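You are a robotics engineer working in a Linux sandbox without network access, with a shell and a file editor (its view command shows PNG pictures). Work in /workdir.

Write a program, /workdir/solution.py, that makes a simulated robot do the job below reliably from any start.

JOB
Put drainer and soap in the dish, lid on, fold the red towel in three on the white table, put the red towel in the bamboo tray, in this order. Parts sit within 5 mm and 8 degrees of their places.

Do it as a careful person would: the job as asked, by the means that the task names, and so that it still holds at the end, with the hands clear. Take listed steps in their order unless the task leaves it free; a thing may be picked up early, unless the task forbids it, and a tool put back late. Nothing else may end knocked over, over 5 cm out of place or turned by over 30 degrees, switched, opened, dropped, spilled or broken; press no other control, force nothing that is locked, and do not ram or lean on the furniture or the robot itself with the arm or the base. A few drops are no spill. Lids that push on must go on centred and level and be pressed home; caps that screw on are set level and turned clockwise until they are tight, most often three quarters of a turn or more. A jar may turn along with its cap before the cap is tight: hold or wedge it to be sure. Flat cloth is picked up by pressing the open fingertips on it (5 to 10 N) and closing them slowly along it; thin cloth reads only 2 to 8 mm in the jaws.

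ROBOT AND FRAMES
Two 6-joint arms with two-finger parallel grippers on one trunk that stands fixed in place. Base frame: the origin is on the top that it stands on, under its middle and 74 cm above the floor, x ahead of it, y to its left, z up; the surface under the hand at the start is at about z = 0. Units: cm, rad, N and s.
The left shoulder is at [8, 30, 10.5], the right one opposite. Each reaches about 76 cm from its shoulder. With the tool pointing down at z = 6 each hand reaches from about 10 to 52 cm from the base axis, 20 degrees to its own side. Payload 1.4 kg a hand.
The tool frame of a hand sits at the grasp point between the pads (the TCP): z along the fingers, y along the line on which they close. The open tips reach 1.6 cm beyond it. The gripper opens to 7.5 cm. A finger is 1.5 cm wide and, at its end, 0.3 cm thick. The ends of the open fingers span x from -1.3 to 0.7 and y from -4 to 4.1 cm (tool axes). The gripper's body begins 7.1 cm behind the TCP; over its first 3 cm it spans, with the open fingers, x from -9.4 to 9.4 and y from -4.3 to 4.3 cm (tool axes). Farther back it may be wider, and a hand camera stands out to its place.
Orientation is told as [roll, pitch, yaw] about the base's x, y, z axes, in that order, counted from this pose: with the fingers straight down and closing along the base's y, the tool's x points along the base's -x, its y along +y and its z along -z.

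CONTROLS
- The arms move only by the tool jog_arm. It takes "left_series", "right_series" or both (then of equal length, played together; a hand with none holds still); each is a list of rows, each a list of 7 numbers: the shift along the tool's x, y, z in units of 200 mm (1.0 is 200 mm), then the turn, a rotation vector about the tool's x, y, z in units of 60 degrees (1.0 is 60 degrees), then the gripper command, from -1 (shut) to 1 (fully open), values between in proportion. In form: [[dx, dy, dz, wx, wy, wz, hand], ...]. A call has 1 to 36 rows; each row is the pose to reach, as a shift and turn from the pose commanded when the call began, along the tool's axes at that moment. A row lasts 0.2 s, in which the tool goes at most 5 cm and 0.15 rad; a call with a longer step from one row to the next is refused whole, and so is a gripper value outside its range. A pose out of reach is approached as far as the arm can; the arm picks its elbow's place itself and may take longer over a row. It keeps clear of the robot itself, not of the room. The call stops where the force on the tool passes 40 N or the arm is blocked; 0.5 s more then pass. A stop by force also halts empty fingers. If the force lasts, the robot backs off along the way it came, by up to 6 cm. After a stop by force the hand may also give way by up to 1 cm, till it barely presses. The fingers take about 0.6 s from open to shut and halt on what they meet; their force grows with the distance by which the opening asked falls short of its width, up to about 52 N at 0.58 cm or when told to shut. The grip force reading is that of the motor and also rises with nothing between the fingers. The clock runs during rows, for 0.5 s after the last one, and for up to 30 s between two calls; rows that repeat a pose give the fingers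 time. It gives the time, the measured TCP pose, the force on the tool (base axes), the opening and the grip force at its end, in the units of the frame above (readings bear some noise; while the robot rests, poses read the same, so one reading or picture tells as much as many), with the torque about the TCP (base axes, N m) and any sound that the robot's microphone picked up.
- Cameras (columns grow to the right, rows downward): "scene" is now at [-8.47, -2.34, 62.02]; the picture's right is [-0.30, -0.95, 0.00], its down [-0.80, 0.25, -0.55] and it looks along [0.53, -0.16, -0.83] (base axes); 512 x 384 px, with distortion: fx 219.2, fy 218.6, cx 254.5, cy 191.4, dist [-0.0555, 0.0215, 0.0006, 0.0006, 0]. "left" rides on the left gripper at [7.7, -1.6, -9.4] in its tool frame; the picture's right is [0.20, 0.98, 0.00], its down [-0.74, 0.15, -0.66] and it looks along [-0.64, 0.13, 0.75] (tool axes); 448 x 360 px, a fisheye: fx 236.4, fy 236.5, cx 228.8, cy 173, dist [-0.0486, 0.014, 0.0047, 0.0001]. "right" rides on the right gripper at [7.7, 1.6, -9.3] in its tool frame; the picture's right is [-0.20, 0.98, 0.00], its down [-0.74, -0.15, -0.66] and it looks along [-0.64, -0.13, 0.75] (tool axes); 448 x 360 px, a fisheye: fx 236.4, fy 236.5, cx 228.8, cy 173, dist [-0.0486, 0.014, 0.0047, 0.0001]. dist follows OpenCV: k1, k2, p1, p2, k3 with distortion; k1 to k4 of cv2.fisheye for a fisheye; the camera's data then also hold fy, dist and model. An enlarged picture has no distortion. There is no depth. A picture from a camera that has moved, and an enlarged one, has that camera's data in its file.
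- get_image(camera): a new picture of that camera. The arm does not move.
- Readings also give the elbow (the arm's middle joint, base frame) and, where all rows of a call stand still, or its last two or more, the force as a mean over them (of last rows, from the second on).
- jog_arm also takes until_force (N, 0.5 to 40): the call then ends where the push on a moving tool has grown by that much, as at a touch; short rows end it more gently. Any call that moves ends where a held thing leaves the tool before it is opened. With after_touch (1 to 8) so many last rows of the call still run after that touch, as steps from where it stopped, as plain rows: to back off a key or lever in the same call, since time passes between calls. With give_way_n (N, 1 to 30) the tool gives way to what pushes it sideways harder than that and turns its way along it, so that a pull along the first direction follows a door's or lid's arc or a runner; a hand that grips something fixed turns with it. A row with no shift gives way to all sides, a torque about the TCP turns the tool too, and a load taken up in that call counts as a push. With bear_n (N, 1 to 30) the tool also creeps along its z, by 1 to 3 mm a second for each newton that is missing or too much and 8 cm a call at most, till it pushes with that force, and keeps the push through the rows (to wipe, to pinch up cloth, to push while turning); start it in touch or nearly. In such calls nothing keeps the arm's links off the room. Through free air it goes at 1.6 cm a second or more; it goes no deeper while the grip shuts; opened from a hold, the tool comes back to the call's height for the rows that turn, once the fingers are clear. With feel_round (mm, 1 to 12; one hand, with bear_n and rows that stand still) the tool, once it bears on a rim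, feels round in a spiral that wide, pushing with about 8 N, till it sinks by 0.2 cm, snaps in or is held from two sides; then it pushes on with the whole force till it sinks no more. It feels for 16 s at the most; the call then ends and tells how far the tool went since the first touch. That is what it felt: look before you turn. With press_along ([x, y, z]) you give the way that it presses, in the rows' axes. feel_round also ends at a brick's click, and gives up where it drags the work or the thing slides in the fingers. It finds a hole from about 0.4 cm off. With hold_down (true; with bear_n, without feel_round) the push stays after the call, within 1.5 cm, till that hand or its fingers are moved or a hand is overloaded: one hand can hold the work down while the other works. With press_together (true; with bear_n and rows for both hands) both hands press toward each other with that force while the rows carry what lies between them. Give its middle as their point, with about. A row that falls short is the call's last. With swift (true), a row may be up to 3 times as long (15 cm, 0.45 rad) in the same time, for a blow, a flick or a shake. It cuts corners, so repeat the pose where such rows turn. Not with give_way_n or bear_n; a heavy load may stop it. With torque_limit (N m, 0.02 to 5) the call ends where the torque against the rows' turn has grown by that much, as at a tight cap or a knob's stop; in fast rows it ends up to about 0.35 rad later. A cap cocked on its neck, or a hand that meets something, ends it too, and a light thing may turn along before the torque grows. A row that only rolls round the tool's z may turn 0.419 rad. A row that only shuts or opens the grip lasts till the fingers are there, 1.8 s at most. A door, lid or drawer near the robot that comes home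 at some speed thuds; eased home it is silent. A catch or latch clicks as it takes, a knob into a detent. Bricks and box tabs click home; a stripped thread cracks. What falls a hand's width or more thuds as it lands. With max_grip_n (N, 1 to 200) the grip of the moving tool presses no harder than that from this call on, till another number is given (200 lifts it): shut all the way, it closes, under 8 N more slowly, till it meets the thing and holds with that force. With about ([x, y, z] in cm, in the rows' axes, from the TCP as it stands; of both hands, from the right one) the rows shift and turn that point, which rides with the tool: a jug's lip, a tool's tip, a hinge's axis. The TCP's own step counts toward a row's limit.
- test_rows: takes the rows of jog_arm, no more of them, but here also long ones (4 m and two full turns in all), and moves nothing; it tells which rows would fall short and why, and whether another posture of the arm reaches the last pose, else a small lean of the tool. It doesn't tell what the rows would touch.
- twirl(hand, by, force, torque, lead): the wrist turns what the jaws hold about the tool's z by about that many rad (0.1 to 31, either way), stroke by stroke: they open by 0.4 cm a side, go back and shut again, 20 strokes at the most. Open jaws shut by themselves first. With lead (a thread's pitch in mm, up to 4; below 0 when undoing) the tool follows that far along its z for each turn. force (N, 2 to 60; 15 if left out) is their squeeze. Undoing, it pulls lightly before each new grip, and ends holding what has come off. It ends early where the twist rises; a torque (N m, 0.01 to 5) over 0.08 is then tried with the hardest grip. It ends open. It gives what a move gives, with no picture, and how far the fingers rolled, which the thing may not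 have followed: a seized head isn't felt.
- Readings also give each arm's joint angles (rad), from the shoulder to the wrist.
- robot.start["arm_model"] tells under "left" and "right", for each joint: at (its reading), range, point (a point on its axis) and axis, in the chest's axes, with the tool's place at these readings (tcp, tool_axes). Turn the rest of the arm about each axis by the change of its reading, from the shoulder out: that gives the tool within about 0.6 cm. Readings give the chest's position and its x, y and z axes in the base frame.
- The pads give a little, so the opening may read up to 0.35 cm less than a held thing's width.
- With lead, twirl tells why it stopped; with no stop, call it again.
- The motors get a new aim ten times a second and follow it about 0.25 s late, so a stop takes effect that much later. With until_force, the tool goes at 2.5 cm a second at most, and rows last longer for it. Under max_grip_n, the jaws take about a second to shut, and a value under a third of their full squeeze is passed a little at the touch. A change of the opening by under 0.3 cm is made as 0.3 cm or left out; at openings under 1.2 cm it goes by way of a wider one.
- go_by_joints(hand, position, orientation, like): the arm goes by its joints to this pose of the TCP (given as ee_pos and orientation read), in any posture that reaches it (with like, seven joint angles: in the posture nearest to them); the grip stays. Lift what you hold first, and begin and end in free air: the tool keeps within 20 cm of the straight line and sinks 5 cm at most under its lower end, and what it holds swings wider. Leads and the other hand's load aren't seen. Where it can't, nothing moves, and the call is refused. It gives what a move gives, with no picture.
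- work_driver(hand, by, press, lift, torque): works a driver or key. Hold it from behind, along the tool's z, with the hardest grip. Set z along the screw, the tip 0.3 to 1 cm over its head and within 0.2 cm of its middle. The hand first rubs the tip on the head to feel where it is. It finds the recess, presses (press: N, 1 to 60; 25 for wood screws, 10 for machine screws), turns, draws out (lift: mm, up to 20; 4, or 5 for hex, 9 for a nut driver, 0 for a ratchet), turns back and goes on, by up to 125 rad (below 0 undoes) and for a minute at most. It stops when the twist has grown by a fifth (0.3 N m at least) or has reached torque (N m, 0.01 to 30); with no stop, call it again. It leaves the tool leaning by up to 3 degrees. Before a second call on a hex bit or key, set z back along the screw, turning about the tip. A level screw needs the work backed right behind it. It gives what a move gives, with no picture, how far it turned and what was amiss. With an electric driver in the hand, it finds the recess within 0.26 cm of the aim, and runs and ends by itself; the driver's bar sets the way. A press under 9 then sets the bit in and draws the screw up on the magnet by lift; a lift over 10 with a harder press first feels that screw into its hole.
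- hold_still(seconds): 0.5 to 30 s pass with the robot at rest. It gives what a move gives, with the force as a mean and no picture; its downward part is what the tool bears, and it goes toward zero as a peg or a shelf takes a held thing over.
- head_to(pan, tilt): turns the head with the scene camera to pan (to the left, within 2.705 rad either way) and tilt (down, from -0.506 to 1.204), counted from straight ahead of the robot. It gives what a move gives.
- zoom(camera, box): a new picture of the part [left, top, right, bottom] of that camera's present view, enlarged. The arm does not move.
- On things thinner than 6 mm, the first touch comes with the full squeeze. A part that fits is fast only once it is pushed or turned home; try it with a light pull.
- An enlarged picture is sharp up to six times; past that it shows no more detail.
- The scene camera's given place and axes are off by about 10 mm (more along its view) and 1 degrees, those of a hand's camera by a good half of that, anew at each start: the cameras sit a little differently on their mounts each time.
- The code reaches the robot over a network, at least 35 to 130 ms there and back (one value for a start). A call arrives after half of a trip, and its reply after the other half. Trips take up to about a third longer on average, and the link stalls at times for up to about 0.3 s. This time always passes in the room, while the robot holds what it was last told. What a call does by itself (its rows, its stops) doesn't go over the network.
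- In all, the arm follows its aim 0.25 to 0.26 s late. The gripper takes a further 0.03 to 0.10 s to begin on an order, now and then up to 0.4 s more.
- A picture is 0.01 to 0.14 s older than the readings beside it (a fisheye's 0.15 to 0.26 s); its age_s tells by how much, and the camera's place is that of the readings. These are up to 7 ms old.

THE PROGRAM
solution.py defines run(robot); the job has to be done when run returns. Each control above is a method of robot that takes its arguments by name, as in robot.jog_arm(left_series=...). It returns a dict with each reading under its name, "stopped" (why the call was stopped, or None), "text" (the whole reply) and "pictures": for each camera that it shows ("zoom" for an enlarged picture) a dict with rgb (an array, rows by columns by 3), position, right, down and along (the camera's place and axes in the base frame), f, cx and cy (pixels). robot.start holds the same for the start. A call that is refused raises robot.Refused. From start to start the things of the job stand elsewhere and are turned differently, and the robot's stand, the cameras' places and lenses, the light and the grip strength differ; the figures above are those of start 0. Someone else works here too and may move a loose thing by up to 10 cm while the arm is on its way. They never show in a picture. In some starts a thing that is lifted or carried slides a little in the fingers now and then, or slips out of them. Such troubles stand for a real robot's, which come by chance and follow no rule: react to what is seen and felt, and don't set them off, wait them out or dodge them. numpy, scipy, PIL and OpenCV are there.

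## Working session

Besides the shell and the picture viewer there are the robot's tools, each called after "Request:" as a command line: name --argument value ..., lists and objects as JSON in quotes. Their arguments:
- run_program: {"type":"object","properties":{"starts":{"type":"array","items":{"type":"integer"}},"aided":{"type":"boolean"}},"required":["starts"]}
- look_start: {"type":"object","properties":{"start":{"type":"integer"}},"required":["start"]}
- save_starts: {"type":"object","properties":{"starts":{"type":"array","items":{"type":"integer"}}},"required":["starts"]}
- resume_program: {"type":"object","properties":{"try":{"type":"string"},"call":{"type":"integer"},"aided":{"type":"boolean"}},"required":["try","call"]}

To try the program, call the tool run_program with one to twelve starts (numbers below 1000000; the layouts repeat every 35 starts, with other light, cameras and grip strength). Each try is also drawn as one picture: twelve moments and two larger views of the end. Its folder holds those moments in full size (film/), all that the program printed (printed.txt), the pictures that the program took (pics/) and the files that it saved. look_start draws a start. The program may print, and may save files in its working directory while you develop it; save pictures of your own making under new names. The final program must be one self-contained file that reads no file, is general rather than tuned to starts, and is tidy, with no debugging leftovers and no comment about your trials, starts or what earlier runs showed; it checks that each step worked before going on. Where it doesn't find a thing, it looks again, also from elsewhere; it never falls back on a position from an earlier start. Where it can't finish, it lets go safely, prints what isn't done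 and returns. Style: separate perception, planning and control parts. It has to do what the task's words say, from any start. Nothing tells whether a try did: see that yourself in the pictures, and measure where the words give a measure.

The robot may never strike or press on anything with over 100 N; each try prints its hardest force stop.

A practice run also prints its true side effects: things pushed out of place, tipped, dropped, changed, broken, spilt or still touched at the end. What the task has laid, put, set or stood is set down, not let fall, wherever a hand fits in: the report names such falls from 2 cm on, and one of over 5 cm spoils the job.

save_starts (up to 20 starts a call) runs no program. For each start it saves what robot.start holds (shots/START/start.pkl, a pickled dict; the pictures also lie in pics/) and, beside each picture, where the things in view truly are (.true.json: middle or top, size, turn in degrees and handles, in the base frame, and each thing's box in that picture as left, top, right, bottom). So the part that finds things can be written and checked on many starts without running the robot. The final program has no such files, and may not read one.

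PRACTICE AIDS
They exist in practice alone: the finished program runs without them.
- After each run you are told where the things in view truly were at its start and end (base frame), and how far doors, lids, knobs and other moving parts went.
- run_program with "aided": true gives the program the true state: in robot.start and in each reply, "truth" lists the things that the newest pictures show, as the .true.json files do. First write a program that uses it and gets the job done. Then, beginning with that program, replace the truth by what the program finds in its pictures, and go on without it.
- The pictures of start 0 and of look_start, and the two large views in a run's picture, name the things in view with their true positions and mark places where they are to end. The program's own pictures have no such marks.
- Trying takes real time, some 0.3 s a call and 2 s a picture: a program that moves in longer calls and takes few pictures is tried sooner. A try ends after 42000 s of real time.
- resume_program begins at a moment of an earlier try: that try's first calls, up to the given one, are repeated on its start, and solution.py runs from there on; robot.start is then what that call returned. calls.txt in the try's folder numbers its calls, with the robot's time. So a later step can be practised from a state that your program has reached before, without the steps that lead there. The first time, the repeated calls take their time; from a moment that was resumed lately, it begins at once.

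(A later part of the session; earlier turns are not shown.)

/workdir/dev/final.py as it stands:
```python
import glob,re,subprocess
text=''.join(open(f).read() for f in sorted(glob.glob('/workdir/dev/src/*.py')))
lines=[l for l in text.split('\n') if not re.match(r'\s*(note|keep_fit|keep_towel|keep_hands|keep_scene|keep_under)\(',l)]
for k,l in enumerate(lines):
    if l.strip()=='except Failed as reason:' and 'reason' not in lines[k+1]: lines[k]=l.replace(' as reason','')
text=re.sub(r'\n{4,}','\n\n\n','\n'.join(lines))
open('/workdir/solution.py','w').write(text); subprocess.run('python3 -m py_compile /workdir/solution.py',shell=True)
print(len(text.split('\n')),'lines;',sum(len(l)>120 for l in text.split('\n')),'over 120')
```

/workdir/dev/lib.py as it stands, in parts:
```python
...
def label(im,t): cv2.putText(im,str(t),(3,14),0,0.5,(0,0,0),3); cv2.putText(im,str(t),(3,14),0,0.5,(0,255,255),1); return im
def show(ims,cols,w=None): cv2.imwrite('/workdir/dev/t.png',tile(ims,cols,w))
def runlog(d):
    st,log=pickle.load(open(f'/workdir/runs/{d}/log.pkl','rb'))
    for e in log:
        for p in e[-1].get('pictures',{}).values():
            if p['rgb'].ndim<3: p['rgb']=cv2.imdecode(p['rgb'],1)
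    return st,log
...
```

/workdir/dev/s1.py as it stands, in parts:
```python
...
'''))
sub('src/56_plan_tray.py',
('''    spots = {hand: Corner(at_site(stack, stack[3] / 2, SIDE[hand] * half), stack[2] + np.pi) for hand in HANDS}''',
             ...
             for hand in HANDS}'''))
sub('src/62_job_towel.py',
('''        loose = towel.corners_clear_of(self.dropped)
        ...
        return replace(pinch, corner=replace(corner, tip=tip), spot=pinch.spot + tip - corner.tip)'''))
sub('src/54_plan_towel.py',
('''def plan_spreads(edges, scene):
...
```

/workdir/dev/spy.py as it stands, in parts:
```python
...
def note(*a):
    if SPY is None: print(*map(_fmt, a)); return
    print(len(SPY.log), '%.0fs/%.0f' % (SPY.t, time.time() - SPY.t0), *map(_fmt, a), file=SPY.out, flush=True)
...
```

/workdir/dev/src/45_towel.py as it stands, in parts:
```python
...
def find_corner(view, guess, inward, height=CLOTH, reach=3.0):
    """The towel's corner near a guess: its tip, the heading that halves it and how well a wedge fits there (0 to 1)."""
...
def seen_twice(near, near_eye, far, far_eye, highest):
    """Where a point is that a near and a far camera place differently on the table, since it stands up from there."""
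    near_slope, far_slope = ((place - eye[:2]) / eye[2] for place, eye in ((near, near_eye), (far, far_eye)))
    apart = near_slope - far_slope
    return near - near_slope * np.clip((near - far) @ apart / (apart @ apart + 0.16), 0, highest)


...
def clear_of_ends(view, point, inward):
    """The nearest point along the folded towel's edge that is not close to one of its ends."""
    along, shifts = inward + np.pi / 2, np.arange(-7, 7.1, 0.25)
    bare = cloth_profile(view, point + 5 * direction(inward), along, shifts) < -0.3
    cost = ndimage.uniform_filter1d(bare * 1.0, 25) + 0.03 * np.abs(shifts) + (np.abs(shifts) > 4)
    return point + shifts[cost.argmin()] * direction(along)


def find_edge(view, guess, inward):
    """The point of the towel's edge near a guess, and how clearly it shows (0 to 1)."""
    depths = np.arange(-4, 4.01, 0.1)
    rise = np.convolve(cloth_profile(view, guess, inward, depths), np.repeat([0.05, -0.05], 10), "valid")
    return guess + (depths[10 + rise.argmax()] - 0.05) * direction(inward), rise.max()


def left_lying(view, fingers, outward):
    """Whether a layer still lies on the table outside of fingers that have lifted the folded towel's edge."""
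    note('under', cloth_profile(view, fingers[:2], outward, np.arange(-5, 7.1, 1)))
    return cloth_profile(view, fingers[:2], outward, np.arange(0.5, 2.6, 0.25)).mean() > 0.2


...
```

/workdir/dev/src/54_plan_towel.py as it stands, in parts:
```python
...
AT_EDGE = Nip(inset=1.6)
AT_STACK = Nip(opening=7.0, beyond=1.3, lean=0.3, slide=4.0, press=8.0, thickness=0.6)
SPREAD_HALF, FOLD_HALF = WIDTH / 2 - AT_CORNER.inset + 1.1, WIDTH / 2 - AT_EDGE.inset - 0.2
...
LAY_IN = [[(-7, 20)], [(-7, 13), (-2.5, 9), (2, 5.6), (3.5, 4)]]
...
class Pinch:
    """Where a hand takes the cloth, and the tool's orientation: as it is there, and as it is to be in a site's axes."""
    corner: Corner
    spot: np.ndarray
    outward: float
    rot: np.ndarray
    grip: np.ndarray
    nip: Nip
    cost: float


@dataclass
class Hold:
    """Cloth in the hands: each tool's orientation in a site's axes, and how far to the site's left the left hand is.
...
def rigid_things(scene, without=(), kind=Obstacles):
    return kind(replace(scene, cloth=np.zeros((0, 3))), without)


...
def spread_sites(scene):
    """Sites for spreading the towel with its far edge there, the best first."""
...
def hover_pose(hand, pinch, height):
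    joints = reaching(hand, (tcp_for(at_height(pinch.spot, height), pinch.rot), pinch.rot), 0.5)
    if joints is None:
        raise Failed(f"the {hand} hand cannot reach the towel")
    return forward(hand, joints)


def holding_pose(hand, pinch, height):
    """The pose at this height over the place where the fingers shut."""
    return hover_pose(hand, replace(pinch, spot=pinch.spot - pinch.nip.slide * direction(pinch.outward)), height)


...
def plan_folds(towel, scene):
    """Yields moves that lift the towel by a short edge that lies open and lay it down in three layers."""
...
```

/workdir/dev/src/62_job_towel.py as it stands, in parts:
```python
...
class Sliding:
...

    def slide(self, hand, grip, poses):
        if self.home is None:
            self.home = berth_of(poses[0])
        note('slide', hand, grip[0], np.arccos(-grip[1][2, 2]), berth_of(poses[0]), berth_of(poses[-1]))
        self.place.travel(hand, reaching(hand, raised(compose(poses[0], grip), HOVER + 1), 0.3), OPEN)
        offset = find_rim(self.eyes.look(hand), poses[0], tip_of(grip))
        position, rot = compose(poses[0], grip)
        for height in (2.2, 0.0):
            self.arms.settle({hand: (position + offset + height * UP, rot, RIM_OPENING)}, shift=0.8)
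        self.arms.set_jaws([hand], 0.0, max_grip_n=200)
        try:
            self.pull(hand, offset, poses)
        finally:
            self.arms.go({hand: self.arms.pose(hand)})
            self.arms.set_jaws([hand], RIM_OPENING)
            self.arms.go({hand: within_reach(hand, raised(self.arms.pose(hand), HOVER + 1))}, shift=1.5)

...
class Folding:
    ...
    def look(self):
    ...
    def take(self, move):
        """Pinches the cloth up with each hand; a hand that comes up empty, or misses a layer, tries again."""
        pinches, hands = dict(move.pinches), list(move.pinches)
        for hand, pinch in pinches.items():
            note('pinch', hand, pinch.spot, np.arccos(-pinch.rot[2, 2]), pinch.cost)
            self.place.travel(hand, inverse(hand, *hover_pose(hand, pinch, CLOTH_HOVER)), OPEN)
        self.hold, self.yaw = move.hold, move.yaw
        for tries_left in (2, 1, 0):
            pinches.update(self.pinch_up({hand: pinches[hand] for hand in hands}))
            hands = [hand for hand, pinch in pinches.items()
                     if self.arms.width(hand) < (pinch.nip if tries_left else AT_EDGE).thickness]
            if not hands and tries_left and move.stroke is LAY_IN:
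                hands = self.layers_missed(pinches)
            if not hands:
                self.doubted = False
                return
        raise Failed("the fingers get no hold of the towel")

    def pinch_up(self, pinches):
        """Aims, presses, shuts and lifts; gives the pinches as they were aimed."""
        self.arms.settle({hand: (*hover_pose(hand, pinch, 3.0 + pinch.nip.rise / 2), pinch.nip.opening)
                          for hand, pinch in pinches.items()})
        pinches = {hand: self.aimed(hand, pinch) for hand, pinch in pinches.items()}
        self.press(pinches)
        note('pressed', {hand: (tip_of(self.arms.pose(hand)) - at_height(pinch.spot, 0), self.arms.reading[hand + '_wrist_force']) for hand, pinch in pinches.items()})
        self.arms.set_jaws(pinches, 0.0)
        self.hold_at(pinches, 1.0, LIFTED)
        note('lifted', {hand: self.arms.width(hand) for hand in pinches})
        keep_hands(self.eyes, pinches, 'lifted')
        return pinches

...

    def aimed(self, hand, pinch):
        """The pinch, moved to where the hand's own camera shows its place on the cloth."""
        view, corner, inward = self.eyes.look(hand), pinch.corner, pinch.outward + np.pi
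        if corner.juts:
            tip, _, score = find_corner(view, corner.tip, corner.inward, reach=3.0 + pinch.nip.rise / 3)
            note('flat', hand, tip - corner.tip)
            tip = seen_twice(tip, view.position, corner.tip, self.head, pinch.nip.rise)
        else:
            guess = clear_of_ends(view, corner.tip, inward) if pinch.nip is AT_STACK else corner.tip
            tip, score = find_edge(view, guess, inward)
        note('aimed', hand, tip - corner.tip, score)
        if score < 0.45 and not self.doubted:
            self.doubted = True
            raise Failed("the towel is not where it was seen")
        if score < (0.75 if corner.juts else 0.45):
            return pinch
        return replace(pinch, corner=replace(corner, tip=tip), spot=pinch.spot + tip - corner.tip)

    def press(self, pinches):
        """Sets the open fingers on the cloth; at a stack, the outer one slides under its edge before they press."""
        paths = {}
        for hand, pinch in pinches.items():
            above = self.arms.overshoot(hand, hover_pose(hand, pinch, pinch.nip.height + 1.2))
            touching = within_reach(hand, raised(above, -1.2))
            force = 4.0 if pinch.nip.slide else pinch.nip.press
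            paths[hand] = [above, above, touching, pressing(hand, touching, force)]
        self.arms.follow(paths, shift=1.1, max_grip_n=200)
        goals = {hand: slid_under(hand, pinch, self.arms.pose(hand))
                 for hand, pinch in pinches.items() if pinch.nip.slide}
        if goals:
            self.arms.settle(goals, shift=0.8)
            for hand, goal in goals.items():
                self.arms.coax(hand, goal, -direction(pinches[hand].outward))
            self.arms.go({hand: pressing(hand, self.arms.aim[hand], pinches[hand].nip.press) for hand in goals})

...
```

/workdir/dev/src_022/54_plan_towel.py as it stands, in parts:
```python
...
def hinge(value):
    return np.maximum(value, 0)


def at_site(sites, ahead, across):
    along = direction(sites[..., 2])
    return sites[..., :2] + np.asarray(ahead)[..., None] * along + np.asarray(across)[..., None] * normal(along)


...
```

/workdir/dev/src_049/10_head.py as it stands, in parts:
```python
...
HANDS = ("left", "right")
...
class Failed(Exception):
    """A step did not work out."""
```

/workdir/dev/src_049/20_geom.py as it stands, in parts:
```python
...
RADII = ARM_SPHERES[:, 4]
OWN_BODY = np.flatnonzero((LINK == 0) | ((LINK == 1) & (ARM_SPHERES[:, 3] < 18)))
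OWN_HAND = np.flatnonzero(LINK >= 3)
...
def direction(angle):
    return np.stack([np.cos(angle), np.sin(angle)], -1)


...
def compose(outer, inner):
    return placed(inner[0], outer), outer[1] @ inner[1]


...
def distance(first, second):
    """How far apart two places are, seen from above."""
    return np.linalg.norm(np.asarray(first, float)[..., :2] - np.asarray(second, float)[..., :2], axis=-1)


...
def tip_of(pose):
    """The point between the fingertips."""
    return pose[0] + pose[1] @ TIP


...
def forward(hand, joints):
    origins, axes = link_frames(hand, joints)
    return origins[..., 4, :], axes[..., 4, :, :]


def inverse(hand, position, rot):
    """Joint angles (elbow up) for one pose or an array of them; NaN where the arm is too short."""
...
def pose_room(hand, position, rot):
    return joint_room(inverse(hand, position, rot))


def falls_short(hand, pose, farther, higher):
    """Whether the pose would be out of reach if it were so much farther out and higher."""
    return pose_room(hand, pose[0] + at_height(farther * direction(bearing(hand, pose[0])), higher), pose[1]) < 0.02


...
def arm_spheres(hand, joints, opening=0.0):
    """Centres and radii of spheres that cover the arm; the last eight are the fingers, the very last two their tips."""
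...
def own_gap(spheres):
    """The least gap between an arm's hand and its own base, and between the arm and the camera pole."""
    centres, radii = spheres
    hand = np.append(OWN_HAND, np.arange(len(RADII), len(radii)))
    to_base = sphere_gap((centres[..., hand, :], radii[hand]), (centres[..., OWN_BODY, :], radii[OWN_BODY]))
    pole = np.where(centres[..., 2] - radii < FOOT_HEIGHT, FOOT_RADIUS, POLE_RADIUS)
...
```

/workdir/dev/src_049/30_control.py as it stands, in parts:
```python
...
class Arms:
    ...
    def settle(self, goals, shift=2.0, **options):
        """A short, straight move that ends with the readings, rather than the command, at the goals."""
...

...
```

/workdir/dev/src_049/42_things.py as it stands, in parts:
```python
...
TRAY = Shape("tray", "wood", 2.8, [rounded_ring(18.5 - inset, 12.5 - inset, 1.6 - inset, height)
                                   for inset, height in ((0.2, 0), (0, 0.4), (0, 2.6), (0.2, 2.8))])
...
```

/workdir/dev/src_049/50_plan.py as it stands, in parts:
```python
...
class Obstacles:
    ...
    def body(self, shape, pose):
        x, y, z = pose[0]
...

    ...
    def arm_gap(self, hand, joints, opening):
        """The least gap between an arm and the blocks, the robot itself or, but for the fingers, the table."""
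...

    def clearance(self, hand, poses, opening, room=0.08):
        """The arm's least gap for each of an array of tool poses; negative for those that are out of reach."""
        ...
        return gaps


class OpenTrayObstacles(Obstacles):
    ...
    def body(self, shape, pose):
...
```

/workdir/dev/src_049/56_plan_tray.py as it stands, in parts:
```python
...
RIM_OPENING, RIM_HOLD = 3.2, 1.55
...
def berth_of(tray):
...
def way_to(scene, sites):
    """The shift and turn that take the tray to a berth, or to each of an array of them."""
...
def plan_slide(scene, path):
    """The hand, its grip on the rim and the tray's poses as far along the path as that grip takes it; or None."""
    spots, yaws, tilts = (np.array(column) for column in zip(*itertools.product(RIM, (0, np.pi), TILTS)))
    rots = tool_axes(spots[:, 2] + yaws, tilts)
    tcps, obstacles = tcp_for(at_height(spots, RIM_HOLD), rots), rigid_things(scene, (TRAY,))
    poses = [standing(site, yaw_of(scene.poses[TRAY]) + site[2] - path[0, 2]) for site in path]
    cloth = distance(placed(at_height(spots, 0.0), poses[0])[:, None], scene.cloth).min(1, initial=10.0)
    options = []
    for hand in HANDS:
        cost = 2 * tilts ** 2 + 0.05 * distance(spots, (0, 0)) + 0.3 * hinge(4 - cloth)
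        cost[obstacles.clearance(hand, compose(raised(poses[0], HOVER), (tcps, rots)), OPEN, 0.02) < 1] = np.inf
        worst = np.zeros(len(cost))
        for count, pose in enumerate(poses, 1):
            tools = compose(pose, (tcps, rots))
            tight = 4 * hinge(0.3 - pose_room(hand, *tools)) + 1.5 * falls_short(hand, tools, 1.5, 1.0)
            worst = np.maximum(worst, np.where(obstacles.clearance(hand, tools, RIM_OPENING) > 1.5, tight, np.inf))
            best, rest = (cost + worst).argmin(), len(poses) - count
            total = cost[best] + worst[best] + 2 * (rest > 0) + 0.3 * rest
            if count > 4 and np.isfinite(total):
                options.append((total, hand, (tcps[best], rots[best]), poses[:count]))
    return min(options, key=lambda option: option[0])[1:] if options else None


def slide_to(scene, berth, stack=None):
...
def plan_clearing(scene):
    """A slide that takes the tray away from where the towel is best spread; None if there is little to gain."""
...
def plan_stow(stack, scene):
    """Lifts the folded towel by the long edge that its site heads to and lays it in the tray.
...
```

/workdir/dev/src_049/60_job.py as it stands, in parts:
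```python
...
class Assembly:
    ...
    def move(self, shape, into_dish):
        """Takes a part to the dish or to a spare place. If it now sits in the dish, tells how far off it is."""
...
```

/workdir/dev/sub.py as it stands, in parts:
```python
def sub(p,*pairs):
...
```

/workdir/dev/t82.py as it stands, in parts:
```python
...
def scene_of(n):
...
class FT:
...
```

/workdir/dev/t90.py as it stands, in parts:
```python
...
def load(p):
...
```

```bash
cd /workdir/dev && grep -n "^ARM_SPHERES" -B2 -A16 src/20_geom.py; cat > t103.py <<'E'
exec(open('/workdir/dev/lib.py').read())
import re
rows=[];ok=[]
for d in sorted(glob.glob('/workdir/runs/0[3-5]*/log.pkl')):
    try: st,log=pickle.load(open(d,'rb'))
    except Exception as e: continue
    for n,name,kw,r in log:
        if name!='jog_arm': continue
        for h in HANDS:
            q=np.delete(r[h+'_joint angles'],2); w=r[h+'_width']
            m=re.search(h+r" hand out of reach[^\n]*robot's body",r['text'])
            (rows if m else ok).append((d.split('/')[-2],n,h,q,w))
pickle.dump((rows,ok),open('/tmp/body.pkl','wb'))
for d,n,h,q,w in rows:
    c,rad=arm_spheres(h,q,w); hand=np.append(OWN_HAND,np.arange(len(RADII),len(rad)))
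    G=np.linalg.norm(c[hand][:,None]-c[OWN_BODY],axis=-1)-rad[hand][:,None]-rad[OWN_BODY]; i,j=np.unravel_index(G.argmin(),G.shape)
    print(d,n,h,q,'gap %.1f'%own_gap((c,rad)),'base %.1f'%G.min(),hand[i],np.array(OWN_BODY)[j],tip_of(forward(h,q)))
E
python3 t103.py
```

```text
20-
21-# Spheres that cover an arm: link (0 base, 1 upper arm, 2 forearm, 3 wrist, 4 tool), place in its frame, radius.
22:ARM_SPHERES = np.array([
23-    [0, 0, 0, 2, 6], [0, 0, 0, 6, 5.9], [0, 1.9, 0, 9.1, 5.9], [0, 0, 7, 0, 3], [0, 1.3, -7.7, 1.1, 4.7],
24-    [1, 0, 0, 5.5, 4.8], [1, 0, 0, 14, 3.6], [1, 0, 0, 21, 4.4], [1, 0, 0, 26.4, 5],
25-    [2, -3, -1.5, 6, 4.3], [2, -2.1, 0.5, 12, 3], [2, -2, 0.5, 17, 2.8], [2, -1.8, 0.5, 22, 2.6],
26-    [3, -0.6, -1, -0.4, 3.5], [3, -0.6, -1, 5.6, 3], [3, -7.4, 0, 7.2, 3.1],
27-    [4, -4.4, 0, -14.3, 3.2], [4, -4.4, 0, -10, 3.2], [4, -8.4, 4, -8.5, 2], [4, -8.4, -4, -8.5, 2],
28-    [4, -0.8, 3.3, -8.3, 1.9], [4, -0.8, -3.3, -8.3, 1.9], [4, 3.5, -0.8, -10.5, 1.3], [4, 7.9, -1.7, -10.5, 2.2]])
29-LINK = ARM_SPHERES[:, 0].astype(int)
30-RADII = ARM_SPHERES[:, 4]
31-OWN_BODY = np.flatnonzero((LINK == 0) | ((LINK == 1) & (ARM_SPHERES[:, 3] < 18)))
32-OWN_HAND = np.flatnonzero(LINK >= 3)
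33-
34-
35-def turn_about(axis, angle):
36-    """Rotation matrices about a base axis (0, 1, 2) for an angle or an array of them."""
37-    angle = np.asarray(angle, float)
38-    first, second = (axis + 1) % 3, (axis + 2) % 3
032_start81 140 left [1.5  0.52 1.59 0.86 2.04 1.02] gap 0.8 base 24.0 13 6 [ 13.64 -10.91   0.56]
032_start81 324 right [ 1.41 -0.14  2.28  0.61  2.04  1.65] gap -0.3 base 15.3 18 2 [15.36  1.4   5.09]
032_start81 326 right [ 1.41 -0.15  2.28  0.61  2.04  1.64] gap -0.5 base 15.3 18 2 [15.21  1.34  5.08]
033_start97 150 right [1.34 0.34 1.83 0.75 2.03 0.91] gap -0.0 base 21.4 13 6 [19.17  5.16  1.02]
033_start97 151 right [1.34 0.34 1.83 0.75 2.03 0.91] gap -0.0 base 21.4 13 6 [19.17  5.16  1.02]
035_start548 104 left [1.44 0.46 1.61 0.9  1.72 0.34] gap 0.8 base 18.8 23 5 [12.24 -7.6   1.69]
035_start548 105 left [1.44 0.46 1.61 0.9  1.72 0.34] gap 0.8 base 18.8 23 5 [12.24 -7.6   1.69]
035_start548 107 left [1.45 0.46 1.62 0.89 1.72 0.35] gap 0.5 base 19.1 23 5 [11.94 -8.05  1.49]
039_start560 140 right [ 0.93 -0.69  2.63  0.7   1.54 -0.58] gap -0.8 base -0.8 23 2 [ 19.09 -15.86   3.16]
039_start560 141 right [ 0.93 -0.69  2.63  0.7   1.54 -0.58] gap -0.8 base -0.8 23 2 [ 19.09 -15.86   3.16]
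039_start560 142 right [ 0.93 -0.69  2.63  0.7   1.54 -0.58] gap -0.8 base -0.8 23 2 [ 19.09 -15.86   3.16]
039_start560 143 right [ 0.93 -0.69  2.63  0.7   1.54 -0.58] gap -0.8 base -0.8 23 2 [ 19.09 -15.86   3.16]
039_start560 144 right [ 0.93 -0.69  2.63  0.7   1.54 -0.58] gap -0.8 base -0.8 23 2 [ 19.09 -15.86   3.16]
041_start573 202 left [-1.16 -0.37  2.34  1.24  1.52  0.56] gap 3.0 base 3.0 29 2 [13.81 39.68  5.94]
042_start433 215 right [ 1.39  0.63  1.45  0.56  1.49 -0.33] gap 4.2 base 25.1 13 6 [15.1  19.85  0.76]
042_start433 216 right [ 1.39  0.63  1.45  0.56  1.49 -0.33] gap 4.2 base 25.1 13 6 [15.09 19.84  0.71]
049_start1001 265 right [ 0.45 -0.51  2.33  1.14  1.61  0.07] gap -0.6 base -0.6 23 5 [ 19.16 -24.08   7.21]
049_start1001 266 right [ 0.45 -0.51  2.33  1.14  1.61  0.07] gap -0.6 base -0.6 23 5 [ 19.18 -24.07   7.21]
049_start1001 267 right [ 0.45 -0.51  2.33  1.14  1.61  0.07] gap -0.6 base -0.6 23 5 [ 19.18 -24.07   7.21]
049_start1001 268 right [ 0.45 -0.51  2.33  1.14  1.61  0.07] gap -0.6 base -0.6 23 5 [ 19.18 -24.07   7.21]
049_start1001 269 right [ 0.45 -0.51  2.33  1.14  1.61  0.07] gap -0.6 base -0.6 23 5 [ 19.18 -24.07   7.21]
049_start1001 270 right [ 0.45 -0.51  2.33  1.14  1.61  0.07] gap -0.6 base -0.6 23 5 [ 19.18 -24.07   7.21]
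049_start1001 271 right [ 0.45 -0.51  2.33  1.14  1.61  0.07] gap -0.6 base -0.6 23 5 [ 19.18 -24.07   7.21]
049_start1001 272 right [ 0.45 -0.51  2.33  1.14  1.61  0.07] gap -0.6 base -0.6 23 5 [ 19.18 -24.07   7.21]
050_start1041 172 left [-0.97 -0.5   2.68  0.34  1.32 -0.41] gap 2.1 base 2.1 23 2 [22.12 48.68  1.52]
050_start1041 218 left [-1.   -0.57  2.65  0.42  1.25 -0.41] gap 1.2 base 1.2 23 2 [22.29 47.85  3.24]
050_start1041 219 left [-1.   -0.57  2.65  0.42  1.25 -0.41] gap 1.2 base 1.2 23 2 [22.29 47.85  3.24]
050_start1041 230 left [-0.98 -0.56  2.64  0.43  1.26 -0.39] gap 1.1 base 1.1 23 2 [22.48 47.59  3.13]
050_start1041 231 left [-0.98 -0.56  2.64  0.42  1.26 -0.39] gap 1.2 base 1.2 23 2 [22.57 47.62  3.18]
050_start1041 242 left [-0.98 -0.58  2.66  0.41  1.26 -0.39] gap 1.2 base 1.2 23 2 [22.62 47.77  3.44]
050_start1041 243 left [-0.98 -0.58  2.66  0.41  1.26 -0.39] gap 1.2 base 1.2 23 2 [22.6  47.7   3.38]
050_start1041 244 left [-0.98 -0.58  2.66  0.41  1.26 -0.39] gap 1.2 base 1.2 23 2 [22.6  47.7   3.38]
050_start1041 255 left [-0.99 -0.57  2.65  0.42  1.25 -0.4 ] gap 1.2 base 1.2 23 2 [22.4  47.75  3.22]
050_start1041 256 left [-0.99 -0.57  2.65  0.42  1.25 -0.4 ] gap 1.2 base 1.2 23 2 [22.4  47.75  3.22]
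050_start1041 267 left [-0.99 -0.59  2.66  0.42  1.26 -0.4 ] gap 1.0 base 1.0 23 2 [22.28 47.73  3.34]
050_start1041 268 left [-0.99 -0.59  2.66  0.42  1.26 -0.39] gap 1.0 base 1.0 23 2 [22.28 47.72  3.34]
050_start1041 269 left [-0.99 -0.59  2.66  0.42  1.26 -0.39] gap 1.0 base 1.0 23 2 [22.28 47.72  3.34]
050_start1041 280 left [-0.98 -0.56  2.65  0.42  1.26 -0.39] gap 1.1 base 1.1 23 2 [22.53 47.61  3.18]
050_start1041 281 left [-0.98 -0.56  2.65  0.42  1.26 -0.39] gap 1.1 base 1.1 23 2 [22.53 47.61  3.18]
```

```bash
cd /workdir/dev && python3 - <<'E'
exec(open('/workdir/dev/lib.py').read())
st,log=runlog('050_start1030'); ims=[]
for n,name,kw,r in log:
    if n in (191,195,196,206,219,220):
        for c,p in r['pictures'].items(): ims.append(label(cv2.resize(np.ascontiguousarray(p['rgb'][...,::-1]),(448,360)),f'{n} {c}'))
show(ims,3)
E
```

```text
(no output)
```

View /workdir/dev/t.png

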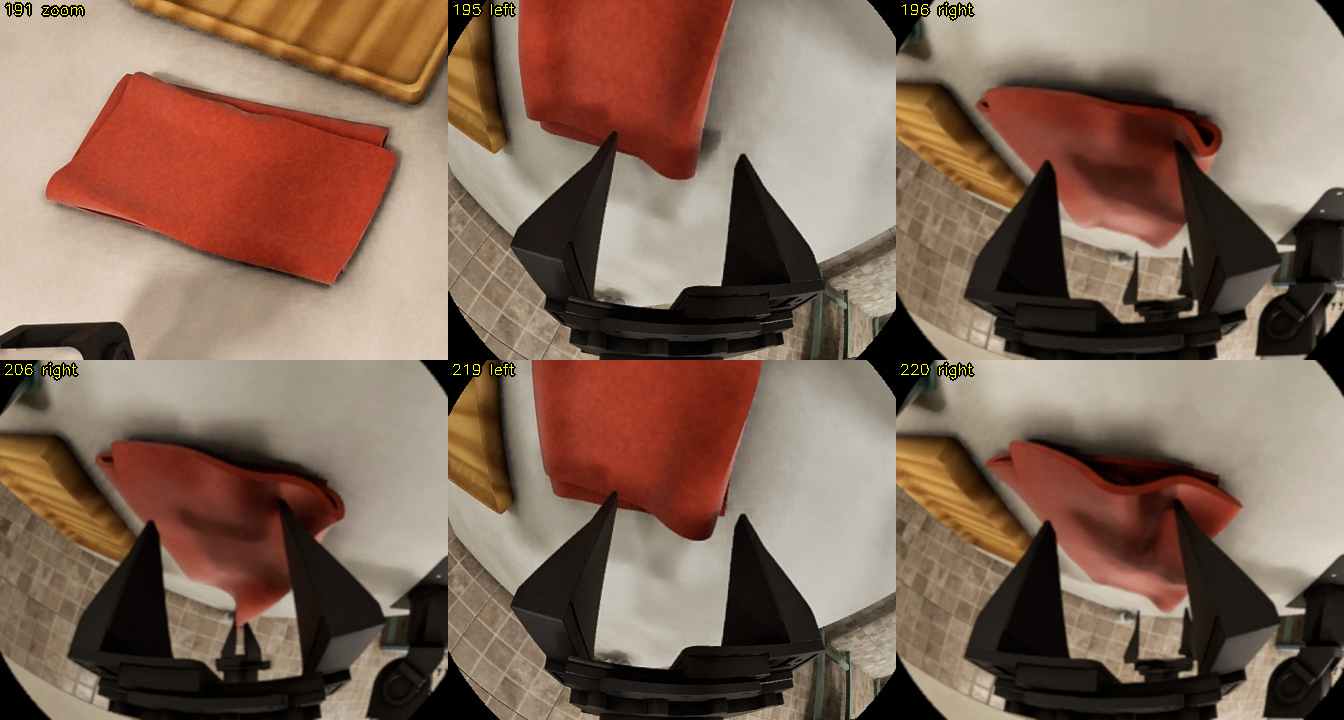

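```bash
cd /workdir/dev && grep -n "^class Scene" -B1 -A22 src/44_scene.py; cd ../runs; for d in 03[4-7]_* 04[1-9]_* 050_*; do [ -f $d/out.txt ] && awk -v d=$d '/ stow /{f=1} / spread site| fold site/{f=0} f&&/ aimed /{print d,$4,$5,$6}' $d/out.txt; done > /tmp/aim.txt; wc -l /tmp/aim.txt; awk '{printf "%.1f\n",$4}' /tmp/aim.txt | sort | uniq -c; awk '$4<0.62' /tmp/aim.txt | head -40
```

```text
19-@dataclass
20:class Scene:
21-    """What is known of the table top: the things' poses, other tall things, and points of the towel with its height."""
22-    table: tuple
23-    poses: dict = field(default_factory=dict)
24-    clutter: list = field(default_factory=list)
25-    cloth: np.ndarray = field(default_factory=lambda: np.zeros((0, 3)))
26-
27-    def rest_height(self, shape, xy):
28-        return SEAT[shape] if shape in SEAT and DISH in self.poses and self.within_rim(xy) else 0.0
29-
30-    def seat(self, shape):
31-        """Where a part belongs."""
32-        return raised(self.poses[DISH], SEAT[shape])
33-
34-    def seat_error(self, shape):
35-        """How a part is off its place: in x, in y and in its turn."""
36-        pose, seat = self.poses[shape], self.seat(shape)
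37-        return np.append((pose[0] - seat[0])[:2], wrap(yaw_of(pose) - yaw_of(seat), np.pi))
38-
39-    def within_rim(self, xy):
40-        return np.all(np.abs(placed(at_height(xy, 0.0), inverted(self.poses[DISH]))[:2]) < DISH.half - 1.2)
41-
42-    def in_dish(self, shape):
193 /tmp/aim.txt
      3 0.3
      5 0.4
      2 0.5
      1 0.6
      8 0.7
     40 0.8
    134 0.9
035_start544 right [-0.35,-0.02] 0.56
036_start550 right [-1.02,-0.24] 0.44
036_start550 right [-0.64,-0.11] 0.36
037_start540 right [-2.03,0.3] 0.53
041_start568 right [0.22,1.35] 0.49
043_start585 right [0.18,0.81] 0.36
043_start585 right [0.18,0.81] 0.36
050_start1030 right [-2.49,2.31] 0.29
050_start1030 right [-2.27,2.46] 0.27
050_start1030 right [-1.88,2.35] 0.28
050_start1030 right [-1.53,2.51] 0.36
```

```bash
cd /workdir/dev
python3 - <<'E'
from sub import sub
s=open('src/62_job_towel.py').read()
a=s.index("    def aimed(self, hand, pinch):"); b=s.index("    def press(self, pinches):")
s=s[:a]+'''    def aimed(self, hand, pinch):
        """The pinch, moved to where the hand's own camera shows its place on the cloth.

        The outer finger may hide an edge; the hand then looks again from farther out.
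        """
        tip, score = self.sighted(hand, pinch)
        if score < 0.65 and not pinch.corner.juts:
            self.arms.settle({hand: looking_pose(hand, pinch.shifted(2.5 * direction(pinch.outward)))})
            tip, score = max((tip, score), self.sighted(hand, pinch), key=lambda sight: sight[1])
        if score < 0.45 and not self.doubted:
            self.doubted = True
            raise Failed("the towel is not where it was seen")
        return pinch if score < (0.75 if pinch.corner.juts else 0.45) else pinch.shifted(tip - pinch.corner.tip)

    def sighted(self, hand, pinch):
        """Where the hand's camera shows the pinch's corner or point of an edge, and how clearly (0 to 1)."""
        view, corner, inward = self.eyes.look(hand), pinch.corner, pinch.outward + np.pi
        if corner.juts:
            tip, _, score = find_corner(view, corner.tip, corner.inward, reach=3.0 + pinch.nip.rise / 3)
            note('flat', hand, tip - corner.tip)
            tip = seen_twice(tip, view.position, corner.tip, self.head, pinch.nip.rise)
        else:
            guess = clear_of_ends(view, corner.tip, inward) if pinch.nip is AT_STACK else corner.tip
            tip, score = find_edge(view, guess, inward)
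        note('aimed', hand, tip - corner.tip, score)
        return tip, score

'''+s[b:]
open('src/62_job_towel.py','w').write(s)
sub('src/62_job_towel.py',
('''        self.arms.settle({hand: (*hover_pose(hand, pinch, 3.0 + pinch.nip.rise / 2), pinch.nip.opening)
                          for hand, pinch in pinches.items()})
''','''        self.arms.settle({hand: looking_pose(hand, pinch) for hand, pinch in pinches.items()})
'''),
('''        for tries_left in (2, 1, 0):
            pinches.update''','''        for tries_left in range(4 if move.stroke is LAY_IN else 2, -1, -1):
            pinches.update'''))
sub('src/54_plan_towel.py',
("lean=0.3, slide=4.0,","lean=0.27, rise=1.4, slide=4.0,"),
('''    nip: Nip
    cost: float
''','''    nip: Nip
    cost: float

    def shifted(self, by):
        return replace(self, corner=replace(self.corner, tip=self.corner.tip + by), spot=self.spot + by)
'''),
('''def holding_pose(hand, pinch, height):''','''def looking_pose(hand, pinch):
    """The pose, with the opening, from which the hand takes its last look."""
    return (*hover_pose(hand, pinch, 3.0 + pinch.nip.rise / 2), pinch.nip.opening)


def holding_pose(hand, pinch, height):'''),
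("hover_pose(hand, replace(pinch, spot=pinch.spot - pinch.nip.slide * direction(pinch.outward)), height)","hover_pose(hand, pinch.shifted(-pinch.nip.slide * direction(pinch.outward)), height)"))
sub('src/44_scene.py',
('''np.zeros((0, 3)))

    def rest_height''','''np.zeros((0, 3)))
    failed_grips: list = field(default_factory=list)  # places on the tray's rim, in the tray's frame

    def rest_height'''))
sub('src/56_plan_tray.py',
('''    options = []
    for hand in HANDS:
        cost = 2 * tilts ** 2 + 0.05 * distance(spots, (0, 0)) + 0.3 * hinge(4 - cloth)
''','''    failures, options = sum(distance(tcps, failed) < 3.0 for failed in scene.failed_grips), []
    for hand in HANDS:
        cost = 2 * tilts ** 2 + 0.05 * distance(spots, (0, 0)) + 0.3 * hinge(4 - cloth) + 3 * failures
'''),
('''            tight = 4 * hinge(0.3 - pose_room(hand, *tools)) + 1.5 * falls_short(hand, tools, 1.5, 1.0)
            worst = np.maximum(worst, np.where(obstacles.clearance(hand, tools, RIM_OPENING) > 1.5, tight, np.inf))
''','''            gaps = obstacles.clearance(hand, tools, RIM_OPENING)
            tight = 4 * hinge(0.3 - pose_room(hand, *tools)) + 1.5 * falls_short(hand, tools, 1.5, 1.0)
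            worst = np.maximum(worst, np.where(gaps > 1.5, tight + 2 * hinge(3 - gaps), np.inf))
'''))
sub('src/62_job_towel.py',
('''    def slide(self, hand, grip, poses):
        if self.home is None:
            self.home = berth_of(poses[0])
        note('slide', hand, grip[0], np.arccos(-grip[1][2, 2]), berth_of(poses[0]), berth_of(poses[-1]))
''','''    def slide(self, hand, grip, poses):
        if self.home is None:
            self.home = berth_of(poses[0])
        note('slide', hand, grip[0], np.arccos(-grip[1][2, 2]), berth_of(poses[0]), berth_of(poses[-1]))
        try:
            self.grip_and_pull(hand, grip, poses)
        except Failed:
            self.scene.failed_grips.append(grip[0])
            raise

    def grip_and_pull(self, hand, grip, poses):
'''))
E
cat > t104.py <<'E'
exec(open('/workdir/dev/t82.py').read().split("rng=np.random.default_rng(0)")[0])
def gap(sc,sl):
    h,g,P=sl; O=rigid_things(sc,(TRAY,)); G=[O.arm_gap(h,inverse(h,*compose(p,g)),RIM_OPENING) for p in P]
    return f'{h[0]}{len(P)} t{np.arccos(-g[1][2,2]):.1f} g{min(G):.1f} r{min(pose_room(h,*compose(p,g)) for p in P):.2f}'
for n in map(int,sys.argv[1:]):
    sc=scene_of(n); home=berth_of(sc.poses[TRAY]); s=f'{n}'
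    sl=plan_clearing(sc)
    if sl: s+=' clear '+gap(sc,sl); sc.poses[TRAY]=sl[2][-1]
    site=spread_sites(sc)[0]; mv=next(plan_folds(FT(site),sc),None)
    st=np.array([*at_site(mv.site,8.5,0),mv.site[2]+np.pi,17.0])
    for k in range(5):
        try: m,sl=plan_stow(st,sc)
        except Failed: s+=' FAIL'; break
        if not sl: break
        s+=' | '+gap(sc,sl); sc.poses[TRAY]=sl[2][-1]
    s+='  BACK'
    for k in range(4):
        if np.abs(way_to(sc,home)).max()<0.01: break
        sl=slide_to(sc,home)
        if not sl: s+=' NONE'; break
        s+=' | '+gap(sc,sl); sc.poses[TRAY]=sl[2][-1]
    print(s,flush=True)
E
(SRC=src_049 python3 t104.py $(seq 0 34) > /tmp/a.txt 2>&1 & python3 t104.py $(seq 0 34) > /tmp/b.txt 2>&1; wait); diff /tmp/a.txt /tmp/b.txt | grep "^[<>]" | sort -k2,2n -s; grep -E "NONE|FAIL|g[12]\." /tmp/b.txt
```

```text
Still running in the background as job /tmp/bash_jobs.1000/8a2b85a7de55 (pid 21588).
```

```bash
cat /tmp/bash_jobs.1000/8a2b85a7de55/stdout /tmp/bash_jobs.1000/8a2b85a7de55/stderr; wc -l /tmp/b.txt; grep -E "^(26|2|31|15|14) " /tmp/b.txt
```

```text
< 0 | l13 t0.1 g2.7 r0.41  BACK | l13 t0.1 g2.7 r0.41
> 0 | l13 t0.2 g7.3 r0.46  BACK | l13 t0.2 g7.3 r0.46
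< 3 clear l13 t0.0 g6.9 r0.48 | l13 t0.1 g2.3 r0.58  BACK | l13 t0.0 g6.9 r0.33
> 3 clear l13 t0.0 g6.9 r0.48 | l13 t0.0 g3.5 r0.53  BACK | l13 t0.0 g6.9 r0.33
< 5 clear l13 t0.0 g6.9 r0.48 | l13 t0.0 g1.6 r0.48  BACK | l13 t0.0 g1.6 r0.51
> 5 clear l13 t0.0 g6.9 r0.48 | l13 t0.1 g3.2 r0.30  BACK | l13 t0.1 g7.2 r0.34
< 6 | l13 t0.0 g1.7 r0.43  BACK | l13 t0.0 g1.7 r0.43
> 6 | l13 t0.0 g6.9 r0.44  BACK | l13 t0.2 g7.3 r0.30
< 9 clear l13 t0.0 g6.9 r0.51 | l13 t0.1 g1.7 r0.44  BACK | l13 t0.0 g6.9 r0.35
> 9 clear l13 t0.0 g6.9 r0.51 | l13 t0.0 g4.5 r0.55  BACK | l13 t0.0 g6.9 r0.35
< 12 clear l13 t0.0 g7.0 r0.53 | l13 t0.0 g2.2 r0.42  BACK | l13 t0.1 g6.4 r0.32
> 12 clear l13 t0.0 g7.0 r0.53 | l13 t0.0 g3.2 r0.33  BACK | l13 t0.1 g6.4 r0.32
< 18 | l13 t0.1 g1.7 r0.33  BACK | l13 t0.1 g1.5 r0.33
> 18 | l13 t0.1 g7.2 r0.39  BACK | l13 t0.1 g7.2 r0.39
< 22 | l13 t0.0 g2.7 r0.43  BACK | l13 t0.0 g2.7 r0.43
> 22 | l13 t0.0 g3.3 r0.34  BACK | l13 t0.0 g3.3 r0.34
< 24 clear l13 t0.0 g6.9 r0.32 | l13 t0.0 g2.6 r0.37  BACK | l13 t0.0 g2.6 r0.32
> 24 clear l13 t0.0 g6.9 r0.32 | l13 t0.1 g3.0 r0.30  BACK | l13 t0.1 g7.2 r0.39
< 29 clear l13 t0.0 g6.9 r0.47 | l13 t0.1 g1.8 r0.41  BACK | l13 t0.1 g7.2 r0.38
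> 29 clear l13 t0.0 g6.9 r0.47 | l13 t0.1 g3.9 r0.62  BACK | l13 t0.1 g7.2 r0.38
< 30 | l13 t0.1 g1.7 r0.42  BACK | l13 t0.1 g1.7 r0.42
> 30 | l13 t0.1 g5.8 r0.36  BACK | l13 t0.1 g5.8 r0.36
< 34 | l13 t0.0 g2.1 r0.45  BACK | l13 t0.0 g2.1 r0.45
> 34 | l13 t0.1 g6.4 r0.32  BACK | l13 t0.1 g6.4 r0.32
35 /tmp/b.txt
2 | l13 t0.1 g6.6 r0.30  BACK | l13 t0.1 g6.6 r0.30
14 | l13 t0.2 g6.3 r0.30  BACK | l13 t0.2 g6.3 r0.30
15 | l13 t0.2 g7.3 r0.17  BACK | l13 t0.2 g7.3 r0.17
26 | l13 t0.5 g6.2 r0.46  BACK | l13 t0.5 g6.2 r0.46
31 | l13 t0.5 g6.2 r0.55  BACK | l13 t0.5 g6.2 r0.55
```

```bash
cd /workdir/dev && sed -i "s/note('under', cloth_profile(view, fingers\[:2\], outward, np.arange(-5, 7.1, 1)))/note('under', cloth_profile(view, fingers[:2], outward, np.arange(-2, 5.1, 1)).astype(float))/" src/45_towel.py && python3 final.py && python3 unused.py && bash mk.sh e20
```

```text
2887 lines; 0 over 120
UNDEFINED follow 370 ROW_TURN
UNDEFINED follow 370 ROW_SHIFT
[]
[(1516, 'def footprint(shape, pose, margin=0.3):'), (1547, 'feet = footprint(shape, (places, rots))'), (1621, 'return Obstacles(scene, without=(shape,)).gap(*footprint(shape, (at_height(position, -20.0) + shifts, rot), 0.'), (2886, 'print("Not done: " + "; ".join(undone) + "." if undone else "The job is done.")')]
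```

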